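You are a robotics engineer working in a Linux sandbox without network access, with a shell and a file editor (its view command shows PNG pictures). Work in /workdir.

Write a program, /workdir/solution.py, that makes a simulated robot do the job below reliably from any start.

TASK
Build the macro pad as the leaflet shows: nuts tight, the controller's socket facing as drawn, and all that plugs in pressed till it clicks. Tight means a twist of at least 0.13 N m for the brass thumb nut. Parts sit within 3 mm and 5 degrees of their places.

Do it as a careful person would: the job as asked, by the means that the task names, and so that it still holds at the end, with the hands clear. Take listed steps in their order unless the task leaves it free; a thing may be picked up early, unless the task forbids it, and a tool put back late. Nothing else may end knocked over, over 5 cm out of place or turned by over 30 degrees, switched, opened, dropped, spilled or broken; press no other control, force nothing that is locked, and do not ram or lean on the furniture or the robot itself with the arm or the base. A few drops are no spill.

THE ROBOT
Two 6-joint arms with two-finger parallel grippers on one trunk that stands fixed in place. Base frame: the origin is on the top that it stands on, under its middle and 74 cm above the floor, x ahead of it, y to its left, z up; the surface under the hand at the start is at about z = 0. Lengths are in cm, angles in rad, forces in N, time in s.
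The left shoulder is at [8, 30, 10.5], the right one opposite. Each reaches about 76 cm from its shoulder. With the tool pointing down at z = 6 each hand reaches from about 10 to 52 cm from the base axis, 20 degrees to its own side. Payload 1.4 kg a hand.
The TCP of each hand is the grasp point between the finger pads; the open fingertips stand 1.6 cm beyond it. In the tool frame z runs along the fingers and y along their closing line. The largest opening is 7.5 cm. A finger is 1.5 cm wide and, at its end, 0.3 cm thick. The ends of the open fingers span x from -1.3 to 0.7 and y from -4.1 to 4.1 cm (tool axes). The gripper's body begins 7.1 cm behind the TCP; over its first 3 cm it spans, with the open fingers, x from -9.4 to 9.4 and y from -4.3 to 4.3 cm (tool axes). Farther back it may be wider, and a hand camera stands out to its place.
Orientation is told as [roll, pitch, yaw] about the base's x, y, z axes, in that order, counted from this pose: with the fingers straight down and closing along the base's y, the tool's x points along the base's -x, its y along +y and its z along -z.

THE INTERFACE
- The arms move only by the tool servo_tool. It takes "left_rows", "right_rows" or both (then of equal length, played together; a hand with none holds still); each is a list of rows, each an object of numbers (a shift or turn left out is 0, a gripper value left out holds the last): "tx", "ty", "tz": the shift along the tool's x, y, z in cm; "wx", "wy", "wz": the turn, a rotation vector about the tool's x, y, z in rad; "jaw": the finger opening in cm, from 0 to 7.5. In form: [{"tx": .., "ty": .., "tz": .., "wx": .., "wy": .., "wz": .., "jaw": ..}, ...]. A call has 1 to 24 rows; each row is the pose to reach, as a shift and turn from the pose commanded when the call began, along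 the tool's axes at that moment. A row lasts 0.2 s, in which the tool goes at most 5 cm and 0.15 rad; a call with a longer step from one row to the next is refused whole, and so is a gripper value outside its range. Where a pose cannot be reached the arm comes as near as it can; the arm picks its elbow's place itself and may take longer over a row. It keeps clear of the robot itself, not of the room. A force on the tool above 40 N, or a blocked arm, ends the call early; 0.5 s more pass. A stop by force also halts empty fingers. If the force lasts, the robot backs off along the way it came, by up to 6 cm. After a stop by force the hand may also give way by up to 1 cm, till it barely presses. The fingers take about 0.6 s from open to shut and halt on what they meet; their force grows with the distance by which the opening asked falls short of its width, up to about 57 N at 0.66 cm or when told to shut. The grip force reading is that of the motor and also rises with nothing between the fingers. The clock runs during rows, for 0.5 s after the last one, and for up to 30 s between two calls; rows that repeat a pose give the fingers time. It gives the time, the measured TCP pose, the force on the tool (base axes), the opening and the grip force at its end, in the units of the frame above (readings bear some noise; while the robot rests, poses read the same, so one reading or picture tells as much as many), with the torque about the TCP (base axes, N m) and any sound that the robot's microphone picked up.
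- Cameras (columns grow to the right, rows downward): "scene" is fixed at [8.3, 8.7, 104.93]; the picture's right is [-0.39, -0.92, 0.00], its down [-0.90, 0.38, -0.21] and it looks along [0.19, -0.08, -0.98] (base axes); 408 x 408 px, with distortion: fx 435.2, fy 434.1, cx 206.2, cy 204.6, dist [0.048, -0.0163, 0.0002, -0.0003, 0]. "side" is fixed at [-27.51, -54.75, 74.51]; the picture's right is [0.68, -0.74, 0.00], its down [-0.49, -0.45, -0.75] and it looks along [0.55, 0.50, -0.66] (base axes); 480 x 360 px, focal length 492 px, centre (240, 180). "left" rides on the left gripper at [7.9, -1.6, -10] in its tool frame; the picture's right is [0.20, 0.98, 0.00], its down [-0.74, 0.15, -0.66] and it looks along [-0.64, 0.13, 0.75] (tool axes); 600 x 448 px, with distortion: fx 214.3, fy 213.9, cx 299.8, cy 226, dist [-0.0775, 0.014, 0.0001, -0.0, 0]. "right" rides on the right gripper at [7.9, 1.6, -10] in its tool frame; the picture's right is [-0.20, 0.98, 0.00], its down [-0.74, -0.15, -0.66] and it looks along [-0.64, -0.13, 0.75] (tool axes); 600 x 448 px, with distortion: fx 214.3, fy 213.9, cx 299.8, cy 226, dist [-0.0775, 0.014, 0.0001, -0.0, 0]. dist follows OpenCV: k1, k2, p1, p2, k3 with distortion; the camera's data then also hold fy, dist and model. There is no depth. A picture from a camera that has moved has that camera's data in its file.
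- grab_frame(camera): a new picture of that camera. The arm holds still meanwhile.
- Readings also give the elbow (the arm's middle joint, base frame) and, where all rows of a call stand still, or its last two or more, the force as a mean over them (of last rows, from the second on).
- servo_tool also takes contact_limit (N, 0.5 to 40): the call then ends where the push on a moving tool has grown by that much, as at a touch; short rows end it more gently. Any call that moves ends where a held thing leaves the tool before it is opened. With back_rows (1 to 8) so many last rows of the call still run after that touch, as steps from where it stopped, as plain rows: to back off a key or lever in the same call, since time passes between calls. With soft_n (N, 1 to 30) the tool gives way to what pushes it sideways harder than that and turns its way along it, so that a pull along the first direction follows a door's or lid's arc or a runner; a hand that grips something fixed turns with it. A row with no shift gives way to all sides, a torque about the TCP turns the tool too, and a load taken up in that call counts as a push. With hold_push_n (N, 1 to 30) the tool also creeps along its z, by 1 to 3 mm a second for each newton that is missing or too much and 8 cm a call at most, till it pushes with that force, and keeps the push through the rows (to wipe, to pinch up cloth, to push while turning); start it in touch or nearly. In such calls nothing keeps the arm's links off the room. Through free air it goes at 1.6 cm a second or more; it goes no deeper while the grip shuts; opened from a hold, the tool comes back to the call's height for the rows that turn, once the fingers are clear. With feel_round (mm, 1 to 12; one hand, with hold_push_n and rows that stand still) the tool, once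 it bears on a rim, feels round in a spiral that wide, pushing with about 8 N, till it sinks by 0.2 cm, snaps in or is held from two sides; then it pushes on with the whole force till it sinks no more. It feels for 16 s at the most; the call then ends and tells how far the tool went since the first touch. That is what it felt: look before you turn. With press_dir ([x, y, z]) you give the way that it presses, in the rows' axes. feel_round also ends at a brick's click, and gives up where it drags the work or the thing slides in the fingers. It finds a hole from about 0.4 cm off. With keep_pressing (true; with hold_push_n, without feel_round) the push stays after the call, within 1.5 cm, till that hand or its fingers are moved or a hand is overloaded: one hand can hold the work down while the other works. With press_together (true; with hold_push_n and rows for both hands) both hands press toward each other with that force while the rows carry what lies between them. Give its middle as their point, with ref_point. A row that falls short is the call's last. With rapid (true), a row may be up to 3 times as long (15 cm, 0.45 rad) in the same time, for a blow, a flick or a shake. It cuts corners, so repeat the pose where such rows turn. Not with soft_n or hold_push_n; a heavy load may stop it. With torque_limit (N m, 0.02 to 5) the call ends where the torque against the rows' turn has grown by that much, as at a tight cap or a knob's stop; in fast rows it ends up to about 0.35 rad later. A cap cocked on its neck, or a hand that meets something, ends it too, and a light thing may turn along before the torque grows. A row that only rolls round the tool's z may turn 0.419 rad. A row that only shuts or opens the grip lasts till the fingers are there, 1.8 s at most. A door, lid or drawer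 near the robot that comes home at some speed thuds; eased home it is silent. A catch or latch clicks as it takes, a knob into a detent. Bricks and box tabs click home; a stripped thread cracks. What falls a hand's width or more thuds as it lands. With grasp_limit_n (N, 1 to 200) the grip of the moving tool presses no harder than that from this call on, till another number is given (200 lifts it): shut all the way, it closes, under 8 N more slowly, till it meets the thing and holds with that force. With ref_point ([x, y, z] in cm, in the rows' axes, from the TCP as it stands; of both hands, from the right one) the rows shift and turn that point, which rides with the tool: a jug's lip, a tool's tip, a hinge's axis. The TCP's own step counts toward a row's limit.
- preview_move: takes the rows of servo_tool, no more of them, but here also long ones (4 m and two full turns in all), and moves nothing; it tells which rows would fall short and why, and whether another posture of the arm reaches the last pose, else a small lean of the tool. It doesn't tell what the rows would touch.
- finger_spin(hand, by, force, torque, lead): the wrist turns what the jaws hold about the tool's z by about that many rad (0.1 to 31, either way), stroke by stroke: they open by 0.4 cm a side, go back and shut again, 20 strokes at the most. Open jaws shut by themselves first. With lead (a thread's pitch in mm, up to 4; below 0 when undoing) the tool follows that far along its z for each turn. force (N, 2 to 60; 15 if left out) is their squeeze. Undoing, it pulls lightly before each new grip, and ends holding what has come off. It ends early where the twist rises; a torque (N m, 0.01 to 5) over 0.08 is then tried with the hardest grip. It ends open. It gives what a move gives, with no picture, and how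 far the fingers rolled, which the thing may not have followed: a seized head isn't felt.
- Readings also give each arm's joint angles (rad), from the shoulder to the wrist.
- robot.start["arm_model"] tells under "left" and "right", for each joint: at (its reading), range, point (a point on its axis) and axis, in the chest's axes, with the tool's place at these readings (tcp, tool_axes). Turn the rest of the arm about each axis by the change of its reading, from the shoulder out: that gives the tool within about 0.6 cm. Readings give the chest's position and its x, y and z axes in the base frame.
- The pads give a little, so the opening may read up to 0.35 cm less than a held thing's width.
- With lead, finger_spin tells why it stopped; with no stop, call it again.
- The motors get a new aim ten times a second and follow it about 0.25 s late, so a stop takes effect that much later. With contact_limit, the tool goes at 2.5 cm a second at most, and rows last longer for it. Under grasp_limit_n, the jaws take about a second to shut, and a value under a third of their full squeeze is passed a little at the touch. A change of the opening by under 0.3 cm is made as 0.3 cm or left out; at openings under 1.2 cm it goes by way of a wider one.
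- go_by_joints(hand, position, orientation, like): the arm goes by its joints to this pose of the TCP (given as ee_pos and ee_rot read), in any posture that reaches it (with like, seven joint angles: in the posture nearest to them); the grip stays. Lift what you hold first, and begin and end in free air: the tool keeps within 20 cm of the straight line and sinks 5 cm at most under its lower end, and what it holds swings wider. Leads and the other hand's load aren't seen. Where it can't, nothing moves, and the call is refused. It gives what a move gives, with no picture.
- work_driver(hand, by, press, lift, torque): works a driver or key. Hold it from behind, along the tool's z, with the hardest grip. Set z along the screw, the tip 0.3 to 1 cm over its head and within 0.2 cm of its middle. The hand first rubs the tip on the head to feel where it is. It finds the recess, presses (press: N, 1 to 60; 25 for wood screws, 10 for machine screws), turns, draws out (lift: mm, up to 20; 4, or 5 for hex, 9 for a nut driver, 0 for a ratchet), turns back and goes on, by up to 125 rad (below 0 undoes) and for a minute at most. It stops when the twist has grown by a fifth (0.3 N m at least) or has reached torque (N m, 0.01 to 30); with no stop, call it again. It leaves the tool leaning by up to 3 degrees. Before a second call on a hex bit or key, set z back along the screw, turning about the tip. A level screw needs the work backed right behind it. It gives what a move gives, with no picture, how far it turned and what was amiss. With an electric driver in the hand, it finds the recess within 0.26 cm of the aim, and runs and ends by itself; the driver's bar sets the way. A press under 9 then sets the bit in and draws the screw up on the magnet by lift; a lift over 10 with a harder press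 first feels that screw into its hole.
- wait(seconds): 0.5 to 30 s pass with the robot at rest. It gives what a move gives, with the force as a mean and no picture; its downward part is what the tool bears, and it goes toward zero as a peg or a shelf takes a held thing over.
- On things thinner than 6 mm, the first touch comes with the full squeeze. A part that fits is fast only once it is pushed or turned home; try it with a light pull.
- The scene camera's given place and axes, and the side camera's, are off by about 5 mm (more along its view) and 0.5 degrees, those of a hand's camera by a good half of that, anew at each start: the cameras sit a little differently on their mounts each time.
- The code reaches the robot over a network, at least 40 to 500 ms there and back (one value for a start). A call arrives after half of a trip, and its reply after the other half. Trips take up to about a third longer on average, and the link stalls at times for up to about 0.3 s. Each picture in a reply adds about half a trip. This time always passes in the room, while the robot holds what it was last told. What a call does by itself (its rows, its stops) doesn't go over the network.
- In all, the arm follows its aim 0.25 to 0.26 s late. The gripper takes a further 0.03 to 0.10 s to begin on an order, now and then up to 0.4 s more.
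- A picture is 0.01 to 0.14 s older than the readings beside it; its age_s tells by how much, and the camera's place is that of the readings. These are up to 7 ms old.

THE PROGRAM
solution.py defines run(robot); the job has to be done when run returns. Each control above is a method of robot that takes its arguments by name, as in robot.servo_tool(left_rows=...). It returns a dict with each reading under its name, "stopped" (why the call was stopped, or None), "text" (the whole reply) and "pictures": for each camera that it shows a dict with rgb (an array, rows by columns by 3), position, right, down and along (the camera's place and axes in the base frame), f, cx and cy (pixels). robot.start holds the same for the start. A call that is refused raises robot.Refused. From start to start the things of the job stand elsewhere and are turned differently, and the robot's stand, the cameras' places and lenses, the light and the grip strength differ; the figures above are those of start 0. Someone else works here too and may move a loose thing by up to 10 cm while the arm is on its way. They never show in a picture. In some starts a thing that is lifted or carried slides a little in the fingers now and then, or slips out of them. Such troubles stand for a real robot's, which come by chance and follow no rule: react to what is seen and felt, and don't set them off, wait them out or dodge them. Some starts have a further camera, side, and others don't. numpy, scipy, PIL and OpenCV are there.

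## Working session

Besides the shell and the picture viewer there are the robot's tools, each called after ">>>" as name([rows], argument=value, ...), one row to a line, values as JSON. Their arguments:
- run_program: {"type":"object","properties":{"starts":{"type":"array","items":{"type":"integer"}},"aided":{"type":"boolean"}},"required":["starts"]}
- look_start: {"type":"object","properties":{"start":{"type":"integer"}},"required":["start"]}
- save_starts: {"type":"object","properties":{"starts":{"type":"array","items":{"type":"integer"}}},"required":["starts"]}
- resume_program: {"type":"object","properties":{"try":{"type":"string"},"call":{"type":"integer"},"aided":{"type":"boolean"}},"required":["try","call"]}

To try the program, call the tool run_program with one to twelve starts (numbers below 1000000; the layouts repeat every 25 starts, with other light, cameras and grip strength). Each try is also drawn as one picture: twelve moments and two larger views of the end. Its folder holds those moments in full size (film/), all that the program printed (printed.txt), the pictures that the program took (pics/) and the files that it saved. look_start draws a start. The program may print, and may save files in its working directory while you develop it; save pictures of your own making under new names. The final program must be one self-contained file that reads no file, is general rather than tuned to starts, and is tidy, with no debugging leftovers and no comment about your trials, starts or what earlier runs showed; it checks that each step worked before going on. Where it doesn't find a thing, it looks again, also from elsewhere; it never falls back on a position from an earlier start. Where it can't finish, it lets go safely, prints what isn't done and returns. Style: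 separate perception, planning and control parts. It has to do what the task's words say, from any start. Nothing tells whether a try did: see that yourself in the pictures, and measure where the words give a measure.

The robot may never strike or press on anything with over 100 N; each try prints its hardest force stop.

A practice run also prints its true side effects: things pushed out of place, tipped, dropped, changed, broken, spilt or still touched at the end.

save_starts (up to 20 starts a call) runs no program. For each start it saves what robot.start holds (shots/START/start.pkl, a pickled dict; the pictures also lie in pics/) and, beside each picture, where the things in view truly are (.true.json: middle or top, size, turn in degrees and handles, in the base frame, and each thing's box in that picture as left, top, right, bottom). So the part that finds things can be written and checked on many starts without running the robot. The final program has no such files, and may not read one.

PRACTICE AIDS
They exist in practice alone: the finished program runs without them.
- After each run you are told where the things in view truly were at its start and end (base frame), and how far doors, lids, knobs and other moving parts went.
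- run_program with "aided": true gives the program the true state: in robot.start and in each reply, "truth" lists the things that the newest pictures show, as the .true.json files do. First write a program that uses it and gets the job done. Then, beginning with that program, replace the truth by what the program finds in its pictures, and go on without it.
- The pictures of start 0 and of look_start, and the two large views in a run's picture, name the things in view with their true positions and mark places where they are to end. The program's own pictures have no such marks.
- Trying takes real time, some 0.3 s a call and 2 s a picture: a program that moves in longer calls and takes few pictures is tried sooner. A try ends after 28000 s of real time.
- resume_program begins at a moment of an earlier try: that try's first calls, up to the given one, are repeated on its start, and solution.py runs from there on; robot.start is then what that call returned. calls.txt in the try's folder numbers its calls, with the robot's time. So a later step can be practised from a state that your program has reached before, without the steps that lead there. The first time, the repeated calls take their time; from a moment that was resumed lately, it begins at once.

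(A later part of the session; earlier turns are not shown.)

```bash
cd /workdir && cat src/60_arm.py src/65_handler.py
```

```text
# ================================================================ control: one arm

ROW_KEYS = ("tx", "ty", "tz", "wx", "wy", "wz")


class Trouble(Exception):
    """A step did not work."""


class NoWay(Trouble):
    """A hand can't get to a pose."""


class Arm:
    """One arm, moved to true poses of its hand."""

    def __init__(self, robot, side):
        self.robot, self.side = robot, side
        self.body = Body(side, robot.start)
        self.other = None
        self.thing = self.grasp = self.held = None      # what it holds, how, and that thing's pose in the hand's frame
        self.clicks = 0                                 # how many were heard during its moves, less the pops that undo one
        self.fell_short = False                         # whether its last move ended before its last row
        self.stuck = False                              # whether it could not go on along its last way
        self.table_colour = None
        self._note(robot.start)

    def _note(self, reply):
        self.reading, self.opening = read_pose(reply, self.side), reply[self.side + "_width"]
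        self.squeeze = reply[self.side + "_finger_force"]

    @property
    def hand(self):
        return self.body.hand(self.reading)

    @property
    def load(self):
        return carry_balls(self.held, self.thing.balls) if self.thing else NO_LOAD

    def grips(self):
        """Whether the fingers stand as far apart as they do on the thing of its grasp."""
        return -0.25 - self.grasp.play < self.opening - self.grasp.width < 0.25

    def balls(self):
        joints = self.body.joints(self.reading)
        return np.vstack([self.body.arm_balls(joints), self.body.hand_balls(joints),
                          carry_balls(self.hand, finger_balls(self.opening))])

    def view_of(self, picture):
        balls = np.vstack([self.body.arm_balls(self.body.joints(self.reading)), self.other.balls(), MAST])
        view = View(picture, self.body, self.reading, self.opening, balls, self.table_colour)
        self.table_colour = view.table
        return view

    def look(self):
        return self.view_of(self.robot.grab_frame(camera=self.side)["pictures"][self.side])

    def play(self, rows, **options):
        """Plays rows; True if a limit on the torque ended them."""
        try:
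            reply = self.robot.servo_tool(**{self.side + "_rows": rows}, **options)
        except self.robot.Refused as refusal:
            raise Trouble(f"a move was refused: {refusal}")
        self._note(reply)
        released = "left the tool" in (reply["stopped"] or "") and not self.thing
        self.fell_short = "out of reach" in reply["text"] or released
        heard = " ".join(line for line in reply["text"].splitlines() if "heard" in line)
        self.clicks += heard.count("snap") + heard.count("click") - heard.count("pop")
        if self.thing and not self.grips():
            raise Trouble(f"the {self.thing.name} has slipped")
        if "leant" in reply["text"]:
            raise Trouble("the arm has met something")
        limited = "torque_limit" in options and "torque" in (reply["stopped"] or "")
        if reply["stopped"] and not limited and not released:
            raise Trouble(reply["stopped"])
        return limited

    def _row(self, reading, jaw):
        row = dict(zip(ROW_KEYS, twist_of(inverse(self.reading) @ reading).tolist()))
        return row if jaw is None else dict(row, jaw=float(jaw))

    def follow(self, hands, jaw=None, stride=4.2, **options):
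        """Moves the hand through these poses; the fingers go to the jaw once it has reached the first."""
        steps, last = [], self.reading
        for index, goal in enumerate(map(self.body.reading_for, hands)):
            gap = twist_of(inverse(last) @ goal)
            count = math.ceil(max(norm(gap[:3]) / stride, norm(gap[3:]) / 0.146, 0.5))
            steps += [(blend(last, goal, (i + 1) / count), jaw if index else None) for i in range(count)]
            last = goal
        shortfalls = 0
        while steps:
            gap = twist_of(inverse(self.reading) @ steps[0][0])
            count = math.ceil(max(norm(gap[:3]) / 4.9, norm(gap[3:]) / 0.148))
            steps[:0] = [(blend(self.reading, steps[0][0], i / count), None) for i in range(1, count)]
            count = next((i for i, (step, _) in enumerate(steps[:24]) if norm(turn_vector(inverse(self.reading) @ step)) > 3.0), 24)
            self.play([self._row(*step) for step in steps[:count]], **options)
            misses = [norm(twist_of(inverse(self.reading) @ step) * [1, 1, 1, 5, 5, 5]) for step, _ in steps[:count]]
            reached = np.argmin(misses) if self.fell_short else len(misses) - 1
            steps, shortfalls = steps[reached + 1:], shortfalls + self.fell_short
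            self.stuck = misses[reached] > 4.5 or shortfalls > 8
            if self.stuck:
                raise Trouble("the arm did not get there")

    def swing(self, hand):
        """Goes to a pose by a way that the robot finds itself."""
        reading, self.stuck = self.body.reading_for(hand), False
        turn = Rotation.from_matrix(reading[:3, :3] @ TOOL_DOWN.T).as_euler("xyz")
        try:
            self._note(self.robot.go_by_joints(hand=self.side, position=reading[:3, 3].tolist(), orientation=turn.tolist(),
                                               like=np.insert(self.body.chain.solve(reading), 2, 0).tolist()))
        except self.robot.Refused as refusal:
            raise Trouble(f"a move was refused: {refusal}")

    def may_follow(self, hands, way=()):
        """Whether the robot's own check lets the hand follow these poses, once it has come along a way."""
        way = way[::-math.ceil(len(way) / 16) or 1][::-1]
        gaps = np.array([twist_of(inverse(self.reading) @ self.body.reading_for(hand)) for hand in [*way, *hands]])
        for last, turn in zip(gaps[:, 3:], gaps[1:, 3:]):
            if norm(turn - last) > math.pi:      # it has gone past half a turn
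                turn -= 2 * math.pi * unit(turn)
        rows = [dict(zip(ROW_KEYS, gap)) for gap in gaps.tolist()]
        try:
            text = self.robot.preview_move(**{self.side + "_rows": rows})["text"]
        except self.robot.Refused:
            return False
        short = re.search(r"fall short: [^(]*?(\d+) \(", text)
        return not (short and int(short[1]) > len(way) and "robot's body" in text)

    def miss(self, hand, lever=3.0):
        """How far the hand is from a pose, counting a turn by what it does at the lever's end."""
        gap = twist_of(inverse(self.hand) @ hand)
        return math.hypot(norm(gap[:3]), lever * norm(gap[3:]))

    def settle(self, hand, within=0.12, lever=3.0, tries=3):
        """Corrects the hand's pose till it is near enough."""
        for _ in range(tries):
            if self.miss(hand, lever) > within:
                self.follow([hand], stride=1.5)

    def set_jaw(self, opening, **options):
        self.play([{"jaw": float(opening)}], **options)

    def press(self, force, twist=0.0):
        """Goes straight down till the hand pushes with this force, twisting to and fro meanwhile."""
        rows = [{"wz": twist * way} for way in (0, 1, 1, -1, -1, 0)] if twist else [{}] * 4
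        self.play(rows, hold_push_n=force, press_dir=(-self.hand[2, :3]).tolist())

    def nudge(self, shifts, **options):
        """Shifts the hand's aim, one row for each shift (base axes, all from the present aim)."""
        self.play([dict(zip(ROW_KEYS, (self.hand[:3, :3].T @ shift).tolist())) for shift in np.array(shifts, float)], **options)

    def drag(self, shift, force):
        """Moves the hand by a level shift while it pushes down with this force."""
        shares = np.linspace(0, 1, math.ceil(norm(shift) / 0.4) + 1)[1:]
        self.nudge(np.outer(shares, shift), hold_push_n=force, press_dir=(-self.hand[2, :3]).tolist())

    def twirl(self, place, yaw, jaw, step, **options):
        """Sets the fingers, then turns the upright hand at a place to a yaw; True if a limit on the torque ended that."""
        start = hand_yaw(self.hand)
        turn = wrapped(yaw - start)
        hands = [tool_pose(place, start + turn * share) for share in np.linspace(0, 1, math.ceil(abs(turn) / step) + 1)[1:]]
        pause = [] if jaw is None else [{"jaw": jaw}] * 3
        return self.play(pause + [self._row(self.body.reading_for(hand), None) for hand in hands], **options)


# ================================================================ control: finding, taking and carrying

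GENTLE = 7.0     # N with which the fingers first meet a small part
AWKWARD = 4.3    # the cost of a move beyond which a plate is rather shoved to a better place
LEEWAY = 0.7     # by which a hand may stray toward its arm's foot
HOVER = 6.5      # the grasp point's height for a close look at a small part
DROOP = 0.003    # how far a hand sinks as its fingers shut, for each cm of its reach


class Handler:
    """Finds things, takes them and puts them down."""

    def __init__(self, robot):
        self.right, self.left = self.arms = Arm(robot, "right"), Arm(robot, "left")
        self.right.other, self.left.other = self.left, self.right
        self.scene = Scene([arm.body for arm in self.arms])
        self.room = Room(self.scene)
        self.planner = Planner(self.room, [arm.body for arm in self.arms], self.permits)
        self.first_views = [arm.view_of(robot.start["pictures"][arm.side]) for arm in self.arms]
        self.lens = self.first_views[0].lens
        self.tours = itertools.count()

    def arm_with(self, body):
        return next(arm for arm in self.arms if arm.body is body)

    def travel(self, arm, goal, jaw=None):
        way = route(self.room, arm.body, arm.hand, goal, max(arm.opening, jaw or 0), arm.load, arm.other.balls())
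        if way is None:
            raise NoWay("there is no clear way")
        arm.follow(way, jaw, stride=2.4 if isinstance(arm.thing, Part) else 4.2)

    def park(self, arm):
        hand = self.room.parking(arm.body)
        if arm.miss(hand) > 4:
            self.travel(arm, hand, WIDE_OPEN)

    def look(self, arm):
        """A new view, from which the scene and the pose of what the hand holds are brought up to date."""
        view = arm.look()
        if arm.thing:
            seen = in_hand(view, arm.thing, view.hand @ arm.held)
            view.shows_load = seen is not None
            if view.shows_load:
                arm.held = inverse(view.hand) @ seen
            view.mask_solid(carry(view.hand @ arm.held, arm.thing.corners))
        self.scene.add(view)
        return view

    def tour(self, look, near=None, views=()):
        """Views of the kit's part of the table, or of what is near a place, taken with both hands in turn."""
        survey, views = Survey(self.room, self.lens, next(self.tours), near), list(views)
        for view in views:
            survey.add(view)
        for arm, most in ((self.left, 5), (self.right, 11)):
            if survey.concerns(arm.body):
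                if arm is self.right or not views:
                    self.park(arm.other)
                for _ in range(most):
                    way = survey.next_way(arm.body, arm.hand, arm.other.balls())
                    if way is None:
                        break
                    arm.follow(way, WIDE_OPEN)
                    views.append(look(arm))
                    survey.add(views[-1])
        return views

    def survey(self):
        """The first look round, which also calibrates the arms."""
        def look(arm):
            views.append(arm.look())
            self.scene.table_end = table_end(views) + doubt
            return views[-1]

        views, doubt = list(self.first_views), 2.5
        self.scene.table_end = table_end(views) + doubt
        self.scene.calibrate(self.tour(look, views=views))

    def locate(self, thing):
        """A thing's pose; if that is not known, the thing is sought, first near where it was."""
        scene, near = self.scene, self.scene.last_seen.get(thing)
        if scene.whereabouts(thing) is None and near is not None:
            scene.search(thing, scene.views[-1:], near)
            if scene.whereabouts(thing) is None:
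                scene.search(thing, self.tour(self.look, near), near)
        if scene.whereabouts(thing) is None:
            scene.search(thing, self.tour(self.look), None)
        if scene.whereabouts(thing) is None:
            raise Trouble(f"the {thing.name} is not to be seen")
        return scene.whereabouts(thing)

    def way_to(self, move):
        """The way to where a hand looks at a thing before it takes it; None if none is clear."""
        arm, opening = self.arm_with(move.body), move.grasp.first.opening
        self.park(arm.other)
        hover = self.room.above(arm.body, move.grasp.over(move.frame, 3.5), CRUISE if move.thing in LAYERS else HOVER, opening)
        return route(self.room, arm.body, arm.hand, hover, max(arm.opening, opening), others=arm.other.balls())

    def permits(self, move):
        """Whether a hand has a way to a move's grasp that the robot's own check lets pass with some leeway."""
        arm, way = self.arm_with(move.body), self.way_to(move)
        if way is not None and abs(arm.opening - move.grasp.first.opening) > 0.6:
            arm.set_jaw(move.grasp.first.opening)
        descent = move.grasp.descent(move.frame)
        closer = shifted(*LEEWAY * unit(arm.body.chain.foot - descent[-1][:2, 3])) @ descent[-1]
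        return way is not None and arm.may_follow(descent + [closer], way)

    def inspect(self, arm, thing, frame):
        """A thing's pose as the hand over it sees it, or None.  Glare may hide a part, so it is then viewed from round about."""
        seen, hover = self.scene.confirm(thing, frame, self.look(arm)), arm.hand
        for shift in disc(4.0, 0)[::8]:
            if seen is not None or thing in LAYERS or any(distance(find.frame, frame) < 11 for find in self.scene.finds_of(thing.whole)):
                break
            if self.room.clearance(arm.body, shifted(*shift) @ hover, arm.opening) > 1.0:
                arm.follow([shifted(*shift) @ hover])
                seen = self.scene.confirm(thing, frame, self.look(arm))
                arm.follow([hover])
        return seen

    def shut(self, arm, thing):
        if thing not in LAYERS:
            arm.set_jaw(0, grasp_limit_n=GENTLE)
        arm.set_jaw(0, grasp_limit_n=arm.grasp.force)

    def correct_depth(self, arm, part, height):
        """Grips a part anew till the hand has the height that leaves the fingers room at its seat."""
        for _ in range(3):
            if part in SWITCHES.values() and arm.opening > arm.grasp.width + 0.06:      # they are on its flange
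                height = max(height, arm.hand[2, 3] + 0.17)
            elif arm.opening < arm.grasp.width - 0.25:                                  # they are above its body
                height = min(height, arm.hand[2, 3] - 0.2)
            rise = height - arm.hand[2, 3]
            if abs(rise) < 0.12:
                break
            arm.set_jaw(arm.grasp.opening)
            arm.nudge([(0, 0, rise)])
            self.shut(arm, part)

    def close_on(self, arm, thing, frame, grasp, rise):
        """Brings the open fingers down round a thing from a little above it and shuts them; gives its pose in the hand."""
        hand, near = grasp.over(frame), grasp.over(frame, rise)
        arm.follow([near], stride=2.0)
        arm.settle(near, 0.1)
        if arm.miss(near) > 0.5:
            raise Trouble(f"the hand does not get to the {thing.name}")
        if abs(arm.opening - grasp.opening) > 0.3:
            arm.set_jaw(grasp.opening)
        arm.grasp, exact = grasp, thing in PARTS and grasp.fitting and grasp.force == HARDEST and not grasp.touching
        aim = shifted(z=exact * DROOP * norm(hand[:2, 3] - arm.body.chain.foot)) @ hand
        arm.follow([aim], stride=0.7)
        for allowed in (1.0, 0.45, 0.45, 0.19)[:3 + exact]:
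            if arm.hand[2, 3] > aim[2, 3] + allowed:
                raise Trouble(f"something beside the {thing.name} is in the fingers' way")
            arm.settle(aim, 0.12 if grasp.touching else 0.09, tries=1)
        if grasp.touching:
            arm.press(2)
        self.shut(arm, thing)
        if exact and arm.opening > 0.2:
            self.correct_depth(arm, thing, hand[2, 3])
        if not arm.grips():
            raise Trouble(f"the fingers have missed the {thing.name}")
        held = inverse(grasp.hand)
        held[[0, 2], 3] = (inverse(arm.hand) @ frame)[[0, 2], 3]
        return held

    def take(self, move):
        """Takes a thing as a move says; gives the arm, or None if the thing is not as the move supposed."""
        arm, grasp, thing, frame = self.arm_with(move.body), move.grasp, move.thing, move.frame
        way, planned = self.way_to(move), grasp.over(frame)
        self.planner.tried.append(planned)
        if way is not None:
            arm.follow(way, grasp.first.opening)
            frame = self.inspect(arm, thing, frame)
        if frame is None:
            return None
        if way is None or not arm.may_follow(grasp.descent(frame)):
            self.planner.barred += [(arm.body, planned), (arm.body, grasp.over(frame))]
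            return None
        self.scene.unsteady.add(thing.whole)
        arm.grasp = grasp.first
        arm.follow(grasp.descent(frame)[:1], stride=2.5)
        held = self.close_on(arm, thing, frame, grasp.first, 1.4)
        if grasp.first is not grasp:
            frame = levelled(arm.hand @ held, frame[2, 3])
            arm.set_jaw(grasp.first.opening, grasp_limit_n=HARDEST)
            held = self.close_on(arm, thing, frame, grasp, 0.7)
        arm.thing, arm.held = thing, held
        self.scene.lose(thing, frame)
        arm.follow([shifted(*height * frame[:3, :3] @ grasp.way) @ arm.hand for height in (0.6, 1.6, 3.4)], stride=1.0)
        self.look(arm)
        return arm

    def let_go(self, arm, widest=WIDE_OPEN):
        """Opens the fingers and draws the hand back the way it came."""
        grasp, arm.thing = arm.grasp, None
        if arm.opening < grasp.opening - 0.1 or arm.squeeze > 3:
            arm.set_jaw(min(max(grasp.opening, arm.opening + 0.5), widest), grasp_limit_n=HARDEST)
        arm.grasp, clear = None, arm.hand @ shifted(z=-2.8) if grasp.slanting else shifted(z=2.5) @ arm.hand
        arm.follow([clear, self.room.above(arm.body, clear, HOVER, arm.opening)], stride=2.0)

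    def put_down(self, arm, place):
        thing, hand = arm.thing, place @ inverse(arm.held)
        self.planner.shunned.append(hand)
        self.travel(arm, shifted(z=3.5) @ hand)
        arm.settle(shifted(z=1.6) @ hand, 0.3, 9.0)
        arm.follow([shifted(z=0.3) @ hand], stride=0.7)
        arm.press(2)
        self.planner.shunned.pop()
        self.scene.expect(thing, levelled(arm.hand @ arm.held, place[2, 3]))
        self.let_go(arm)
        self.look(arm)

    def put_aside(self, thing, move):
        if move is None:
            raise Trouble(f"there is no way to move the {thing.name}")
        arm = self.take(move)
        if arm:
            self.put_down(arm, move.target)

    def shove(self, plate, frame, shove):
        """Frees a plate that has fallen where the fingers can't get round it."""
        arm = self.arm_with(shove.body)
        self.park(arm.other)
        self.travel(arm, self.room.above(arm.body, shove.hands[-1], CRUISE, 0.0), 0.0)
        frame = self.inspect(arm, plate, frame)
        shove = frame is not None and self.planner.shove(plate, frame, [arm.body])
        if shove:
            self.planner.tried.append(shove.hands[0])
            self.travel(arm, shifted(z=3.5) @ shove.hands[0])
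            self.scene.lose(plate, frame)
            arm.follow(shove.hands, stride=0.8)
            arm.press(2)
            arm.drag(shove.drag, 2)
            arm.follow([shifted(z=2.5) @ arm.hand, self.room.above(arm.body, arm.hand, CRUISE, 0.0)], WIDE_OPEN, stride=2.0)
            self.look(arm)

    def uncover(self, thing):
        """A thing's pose, once it is upright and no loose plate lies on it."""
        for _ in range(6):
            frame, hindrance = self.locate(thing), self.scene.hindrance(thing)
            if hindrance is None:
                return frame
            frame = self.uncover(hindrance) if thing in LAYERS else frame
            self.put_aside(hindrance, self.planner.clearing(hindrance, frame))
        raise Trouble(f"the {thing.name} is not free to be taken")

    def fetch(self, thing, landings):
        """Takes a thing so that it can go to one of its landings, by way of the table if need be; gives arm and landing."""
        for turn in range(8):
            frame = self.uncover(thing)
            move, final = self.planner.next_move(thing, frame, landings)
            awkward = thing in LAYERS and thing in self.scene.last_seen and (move is None or move.cost > AWKWARD + 0.5 * turn)
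            shove = awkward and self.planner.shove(thing, frame, self.planner.bodies)
            arm = self.shove(thing, frame, shove) if shove else self.take(move) if final else self.put_aside(thing, move)
            if arm:
                return arm, move.target
        raise Trouble(f"the {thing.name} could not be taken")

    def bring_out(self, part):
        """Moves a small part away from an arm's foot if it lies close by one."""
        for _ in range(4):
            finds = [find for find in self.scene.sure_finds(part) if self.planner.foot_distance(find.frame) < CRAMPED]
            move = finds and self.planner.outward(finds[0].part, finds[0].frame)
            if not move:
                break
            self.put_aside(part, move)
            self.locate(part)

    def recover(self):
        """Leaves both hands empty and clear of the table, whatever they were doing."""
        for arm in self.arms:
            if arm.stuck and arm.hand[2, 3] > 5.5:
                arm.swing(self.room.parking(arm.body))
            if arm.thing and arm.grips():
                hold = copy.copy(arm.grasp)
                hold.hand = inverse(arm.held)
                move = self.planner.onto_table([Move(0, arm.body, hold, arm.thing, arm.hand @ arm.held, None)], anywhere)
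                self.put_down(arm, move.target if move else self.scene.last_seen[arm.thing.whole])
            elif arm.grasp:
                if arm.thing:
                    self.scene.last_seen[arm.thing.whole] = arm.hand @ arm.held
                self.let_go(arm)
                self.look(arm)
```

```bash
cd /workdir && cat src/70_job.py
```

```text
# ================================================================ control: the job

TOUCH, FIRM = 4.0, 9.0               # N with which a part is set on its seat, and worked into its mouth
SINK = 0.5                           # how far below a seat's rim the hand aims, to rest on it as lightly
PLUG_FORCES = (14.0, 22.0, 30.0)
SPIN_JAW, NUT_TIPS = 1.4, 2.6        # the fingers' opening for running a nut down, and their ends' height meanwhile
WINDOW_JAW = 3.4                     # the widest that the fingers open within the top frame's window
SNUG, TIGHT = 0.08, 0.21             # N m
ATTEMPTS = 5


class Fitter:
    """Feels a small part that an arm holds into its seat."""

    def __init__(self, handler, arm, seat, target):
        self.handler, self.arm, self.seat, self.target = handler, arm, seat, target
        self.pad, self.clicks = handler.scene.pad, arm.clicks
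        self.heights = []         # at which the part has come to rest on the rim
        self.lowered = 0.0        # how much lower in the hand it has turned out to be
        self.screwed = False

    def offset(self):
        """Where the part is from its seat, in the pad's axes."""
        return carry(inverse(self.pad), (self.arm.hand @ self.arm.held)[:3, 3]) - self.seat.place

    def hand_at(self, across, height, yaw):
        return self.pad @ shifted(*across, height) @ self.target @ flat_pose(yaw=yaw) @ inverse(self.arm.held)

    def clicked(self):
        return self.arm.clicks > self.clicks

    def depth(self):
        """How far the part is below the rim."""
        return max(self.seat.rim, np.median(self.heights)) - self.offset()[2]

    def sunk(self):
        return self.clicked() or self.depth() > min(0.6 * self.seat.drop, 0.28)

    def touch_rim(self, across, yaw, errors):
        """Sets the part down a little beside its seat, where its height is known, and so finds how it lies in the hand.

        The errors of height that were found like this before tell whether it is the rim that it stands on.
        False if it stands on something much higher.
        """
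        arm, seat = self.arm, self.seat
        clear = PAD_TOP + 0.7 - seat.place[2]
        self.handler.travel(arm, self.hand_at(across, clear, yaw))
        self.pad = see_pad(self.handler.scene, self.handler.look(arm))
        arm.settle(self.hand_at(across, clear - 0.5, yaw), 0.12, 7.0)
        arm.follow([self.hand_at(across, seat.rim + 0.3, yaw)], stride=0.7)
        arm.press(TOUCH)
        self.pad = see_pad(self.handler.scene, self.handler.look(arm))
        error, usual = self.offset()[2] - seat.rim + self.lowered, np.median(errors[-7:])
        errors.append(error)
        lower = (error if abs(error - usual) < 0.19 else usual) - self.lowered
        ray = arm.held[:3, 3] - arm.body.camera_in_hand()[:3, 3]
        arm.held = shifted(*ray * lower / ray[2]) @ arm.held
        self.heights, self.lowered = [seat.rim], self.lowered + lower
        return error < usual + 0.35

    def work_in(self):
        """Coaxes a part that has caught in its seat's mouth to sink."""
        if self.seat.part is KNOB:
            self.arm.nudge(list(disc(0.45, 0)[::3]) + [(0, 0, 0)])
        elif self.depth() > 0.07:
            self.arm.press(FIRM, twist=0.07)
            if not self.sunk():
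                self.arm.press(TOUCH)

    def seek(self, search, hops):
        """Hops about the seat till the part sinks into it; False if it does not."""
        arm, lift = self.arm, 0.4 + min(self.seat.drop, 0.6)
        aim, lags = np.zeros(2), []      # how far the hand's aim has been shifted, and how the part stood from that
        for _ in range(hops):
            if self.sunk():
                break
            search.missed(self.offset()[:2])
            lags.append(self.offset()[:2] - aim)
            shift = search.best() - np.mean(lags[1:][-3:] or lags, 0) - aim
            aim, across = aim + shift, self.pad[:2, :2] @ shift
            arm.nudge([(0, 0, SINK + lift)] + [(*across, z) for z in (SINK + lift, SINK + lift - 0.1, SINK, SINK / 2, 0, 0)])
            if -0.3 < self.depth() < 0.07:
                self.heights.append(self.offset()[2])
            if not self.sunk():
                self.work_in()
        return self.sunk()

    def press(self):
        """Presses ever harder till there is a click, and eases off."""
        for force in PLUG_FORCES:
            if not self.clicked():
                self.arm.press(force)
        self.arm.press(2)

    def press_home(self):
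        """Presses the part till it clicks, and lets it go; False, with the part in the hand again, if it does not click.

        A part that is askew in the fingers jams or pops out again, so then it is pressed on its top.
        """
        arm, part, grasp, frame = self.arm, self.seat.part, self.arm.grasp, levelled(self.arm.hand @ self.arm.held, 0)
        self.press()
        self.handler.let_go(arm, WINDOW_JAW)
        if not self.clicked():
            frame = shifted(z=self.seat.place[2] + self.seat.rim - self.seat.drop) @ frame
            above = tool_pose(carry(frame, [0, 0, part.top + FINGERTIP + 0.4]), yaw_of(frame) + grasp.yaw)
            arm.set_jaw(0.6)
            arm.settle(above, 0.08, tries=4)
            self.press()
            arm.follow([shifted(z=0.6) @ above])
        if not self.clicked():
            arm.thing, arm.held, self.lowered = part, self.handler.close_on(arm, part, frame, grasp, part.top + 0.3), 0.0
        return self.clicked()

    def screw_on(self):
        """Gives a nut its first turn, and lets it go."""
        low, _ = self.handler.planner.stroke(self.arm.body, self.seat, self.pad)
        self.arm.press(TOUCH)
        self.arm.twirl(self.arm.hand[:3, 3], low, None, 0.14, hold_push_n=TOUCH)
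        self.screwed = True
        self.handler.let_go(self.arm)
        return True


def see_pad(scene, view, strictly=False):
    """The pad's frame as a view shows it; strictly, None unless the view shows it well."""
    pad, good = scene.pad_in(view)
    if pad is None:
        raise Trouble("the pad is not where it was")
    return pad if good or not strictly else None


class Builder:
    """The leaflet's steps."""

    def __init__(self, robot):
        self.handler = Handler(robot)
        self.scene, self.planner = self.handler.scene, self.handler.planner
        self.finds = collections.defaultdict(list)      # layer: how far from their places its seats were found
        self.errors = {arm: [0.08, 0.08] for arm in self.handler.arms}      # how far off the heights of the parts in its hand were
        self.filled = set()                             # seats

    def steps(self):
        steps = [("look round", self.handler.survey, ()), ("set up the base", self.set_up_base, ())]
        steps += [(f"lay the {plate.name}", self.lay, (plate,)) for plate in LAYERS[1:]]
        steps.append(("look for the small parts", self.take_stock, ()))
        for which, seat in zip(("first", "second"), NUT_SEATS):
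            steps += [(f"start the {which} nut", self.insert, (seat,)), (f"tighten the {which} nut", self.tighten, (seat,))]
        return steps + [(f"plug in the {seat.part.name}", self.insert, (seat,)) for seat in PLUG_SEATS]

    def pad(self):
        self.handler.locate(self.scene.top)
        return self.scene.pad

    def set_up_base(self):
        """Leaves the base where it stands if the hands can work there, and moves it if not.

        Before that, with no pad in a leaning hand's way yet, the small parts are brought out of cramped places.
        """
        for part in PARTS:
            self.attempt(self.handler.bring_out, (part,))
        self.handler.recover()
        for _ in range(8):
            base = self.handler.uncover(BASE)
            move = self.planner.resiting(base)
            if move is None:
                return self.scene.note_top(BASE, base, self.planner.pad_on(base))
            self.handler.put_aside(BASE, move)
        raise Trouble("there is no place for the base")

    def take_stock(self):
        self.scene.take_stock(self.handler.tour(self.handler.look))

    def look_past(self, arm, target):
        """The pad's frame, seen from beside it, since the plate in the hand would hide it."""
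        hand = self.scene.pad @ target @ inverse(arm.held)
        for spot in self.planner.viewpoints(arm.body, self.handler.lens, arm.opening, arm.thing, arm.held, hand)[:3]:
            self.handler.travel(arm, spot)
            pad = see_pad(self.scene, self.handler.look(arm), strictly=True)
            if pad is not None:
                return pad
        self.scene.lose(self.scene.top, self.scene.marks[self.scene.top].frame)
        raise Trouble("the pad is not to be seen past the plate")

    def is_threaded(self, arm):
        """Whether a view shows both holes of the plate in the hand below the posts' tops."""
        view = self.handler.look(arm)
        holes = carry(view.hand @ arm.held, [(u, 0, -arm.thing.thickness) for u in (-POST_U, POST_U)])
        return view.shows_load and holes[:, 2].max() < POST_TOP - 0.35

    def thread(self, arm, target, across):
        """Lowers the plate in the hand over the posts; gives the pad's frame, or None if the plate stays on top of them."""
        plate, pad = arm.thing, self.look_past(arm, target)
        hand = pad @ shifted(*across, POST_TOP - LAYER_TOP[plate] + plate.thickness) @ target @ inverse(arm.held)
        arm.follow([raised(arm.body, hand, 7.5), shifted(z=1.0) @ hand], stride=2.0)
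        arm.settle(shifted(z=0.6) @ hand, 0.12, 9.0)
        arm.follow([shifted(z=-SINK) @ hand], stride=0.4)
        for turn in (1, -1):
            if arm.hand[2, 3] > hand[2, 3] - 0.25:
                arm.nudge(spiral(0.18, 0.45, 3 * turn) + np.clip(hand - arm.hand, -0.3, 0.3)[:3, 3] * [0.7, 0.7, 0])
        if arm.hand[2, 3] < hand[2, 3] - 0.15:
            arm.nudge([(0, 0, -0.2), (0, 0, -0.4)])
            for _ in range(2):
                if self.is_threaded(arm):
                    return pad
                arm.nudge(spiral(0.2, 0.5, 3) + np.clip(hand - arm.hand, -0.3, 0.3)[:3, 3] * [0.7, 0.7, 0])
        lowest = carry(arm.hand @ arm.held, plate.corners)[:, 2].min()
        arm.follow([shifted(z=PAD_TOP + 1.0 - lowest) @ arm.hand], stride=1.0)
        return None

    def lower(self, plate):
        """Fetches a plate and lets it down over the posts; False if it is not seen to lie flat there."""
        arm, target = self.handler.fetch(plate, self.planner.stack_landings(plate, self.pad()))
        for across in ((0, 0), (0, 0), (0.2, 0), (-0.2, 0), (0, 0.2), (0, -0.2)):
            pad = self.thread(arm, target, across)
            if pad is not None or norm(turn_vector(arm.grasp.hand @ arm.held)) > 0.2:
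                break
        if pad is None:
            raise Trouble(f"the {plate.name} does not go over the posts")
        tips = carry(arm.hand, fingertips(arm.opening))[:, 2].min()
        room = min(tips - LAYER_TOP[self.scene.top], (arm.hand @ arm.held)[2, 3] - LAYER_TOP[plate]) - 0.1
        if room > 0.15:
            arm.follow([shifted(z=-room) @ arm.hand], stride=0.5)
        self.scene.last_seen[plate] = pad @ target
        self.handler.let_go(arm)
        return self.scene.note_laid(plate, pad @ target, pad, self.handler.look(arm))

    def lay(self, plate):
        pad, frame = self.pad(), self.handler.locate(plate)
        home = turned_like(plate, pad @ shifted(z=LAYER_TOP[plate]), frame)
        if lies_at(frame, home):
            self.scene.note_top(plate, frame, pad)
        elif not self.lower(plate):
            raise Trouble(f"the {plate.name} does not lie flat on the stack")

    def insert(self, seat):
        """Brings a part into the mouth of its seat, and presses it home or starts it on its thread."""
        if seat in self.filled:
            return
        arm, target = self.handler.fetch(seat.part, self.planner.seat_landings(seat, self.pad()))
        fitter, finds = Fitter(self.handler, arm, seat, target), self.finds[seat.layer]
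        middle, aside = np.sum(finds + [(0, 0)], 0) / (len(finds) + 1), 0.22 if seat.part is CONTROLLER else 0.35
        try:
            for side, yaw in ((1, 0.0), (-1, 0.035), (1, -0.035), (-1, 0.0)):
                if fitter.touch_rim(middle + [0, aside * side], yaw, self.errors[arm]) and fitter.seek(SeatSearch(middle), 14):
                    found = fitter.offset()[:2]
                    if fitter.screw_on() if seat.part is NUT else fitter.press_home():
                        return finds.append(found)
            raise Trouble(f"the {seat.part.name} does not go into its seat")
        finally:
            if fitter.clicked() or fitter.screwed:
                self.filled.add(seat)
                arm.thing = None

    def reach_nut(self, arm, seat, yaw):
        """Sets the open fingers round a nut on its post; gives the grasp point's place."""
        tips = [seat.place[0], 0, NUT_TIPS + FINGERTIP]
        self.handler.travel(arm, tool_pose(carry(self.scene.pad, tips) + 2.2 * UP, yaw), NUT_OPENING)
        place = carry(see_pad(self.scene, self.handler.look(arm)), tips)
        arm.settle(tool_pose(place + 1.7 * UP, yaw), 0.15)
        arm.follow([tool_pose(place, yaw)], stride=0.7)
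        return place

    def tighten(self, seat):
        """Runs a nut down in quick strokes, then pulls it tight in slow ones with the hardest grip."""
        pad = self.pad()
        arm = min(self.handler.arms, key=lambda arm: min(self.planner.approaches(arm.body, seat, pad), default=(math.inf,))[0]
                  + 0.02 * distance(arm.hand, pad))
        low, high = self.planner.stroke(arm.body, seat, pad)
        self.handler.park(arm.other)
        snug, pulls = False, 0
        for stroke in range(int(75 / (high - low))):
            if stroke % 6 == 0:
                place = self.reach_nut(arm, seat, high)
            arm.settle(tool_pose(place, high), tries=2)
            if snug:
                arm.set_jaw(0)
                snug = arm.twirl(arm.hand[:3, 3], high - 1.1, None, 0.05, torque_limit=TIGHT)
                pulls = pulls + 1 if snug else 0
            else:
                snug = arm.twirl(place, low, SPIN_JAW, 0.36, rapid=True, torque_limit=SNUG)
            arm.set_jaw(NUT_OPENING)
            if pulls == 2:
                return arm.follow([shifted(z=2.5) @ arm.hand])
            arm.twirl(place, high, None, 0.36, rapid=True)
        raise Trouble("the nut does not get tight")

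    def attempt(self, step, arguments):
        """Does a step, clearing up and trying again after a trouble; gives the last trouble if it never works."""
        trouble = None
        for _ in range(ATTEMPTS):
            try:
                self.handler.recover()
                step(*arguments)
                return None
            except Trouble as latest:
                trouble = latest
        return trouble

    def withdraw(self):
        for arm in self.handler.arms:
            self.handler.park(arm)


def run(robot):
    builder = Builder(robot)
    steps = builder.steps()
    for index, (name, step, arguments) in enumerate(steps):
        trouble = builder.attempt(step, arguments)
        if trouble:
            print(f"Could not {name}: {trouble}.")
            print("Not done:", "; ".join(name for name, _, _ in steps[index:]))
            break
    else:
        print("The macro pad is built.")
    trouble = builder.attempt(builder.withdraw, ())
    if trouble:
        print(f"Could not withdraw the hands: {trouble}.")
```

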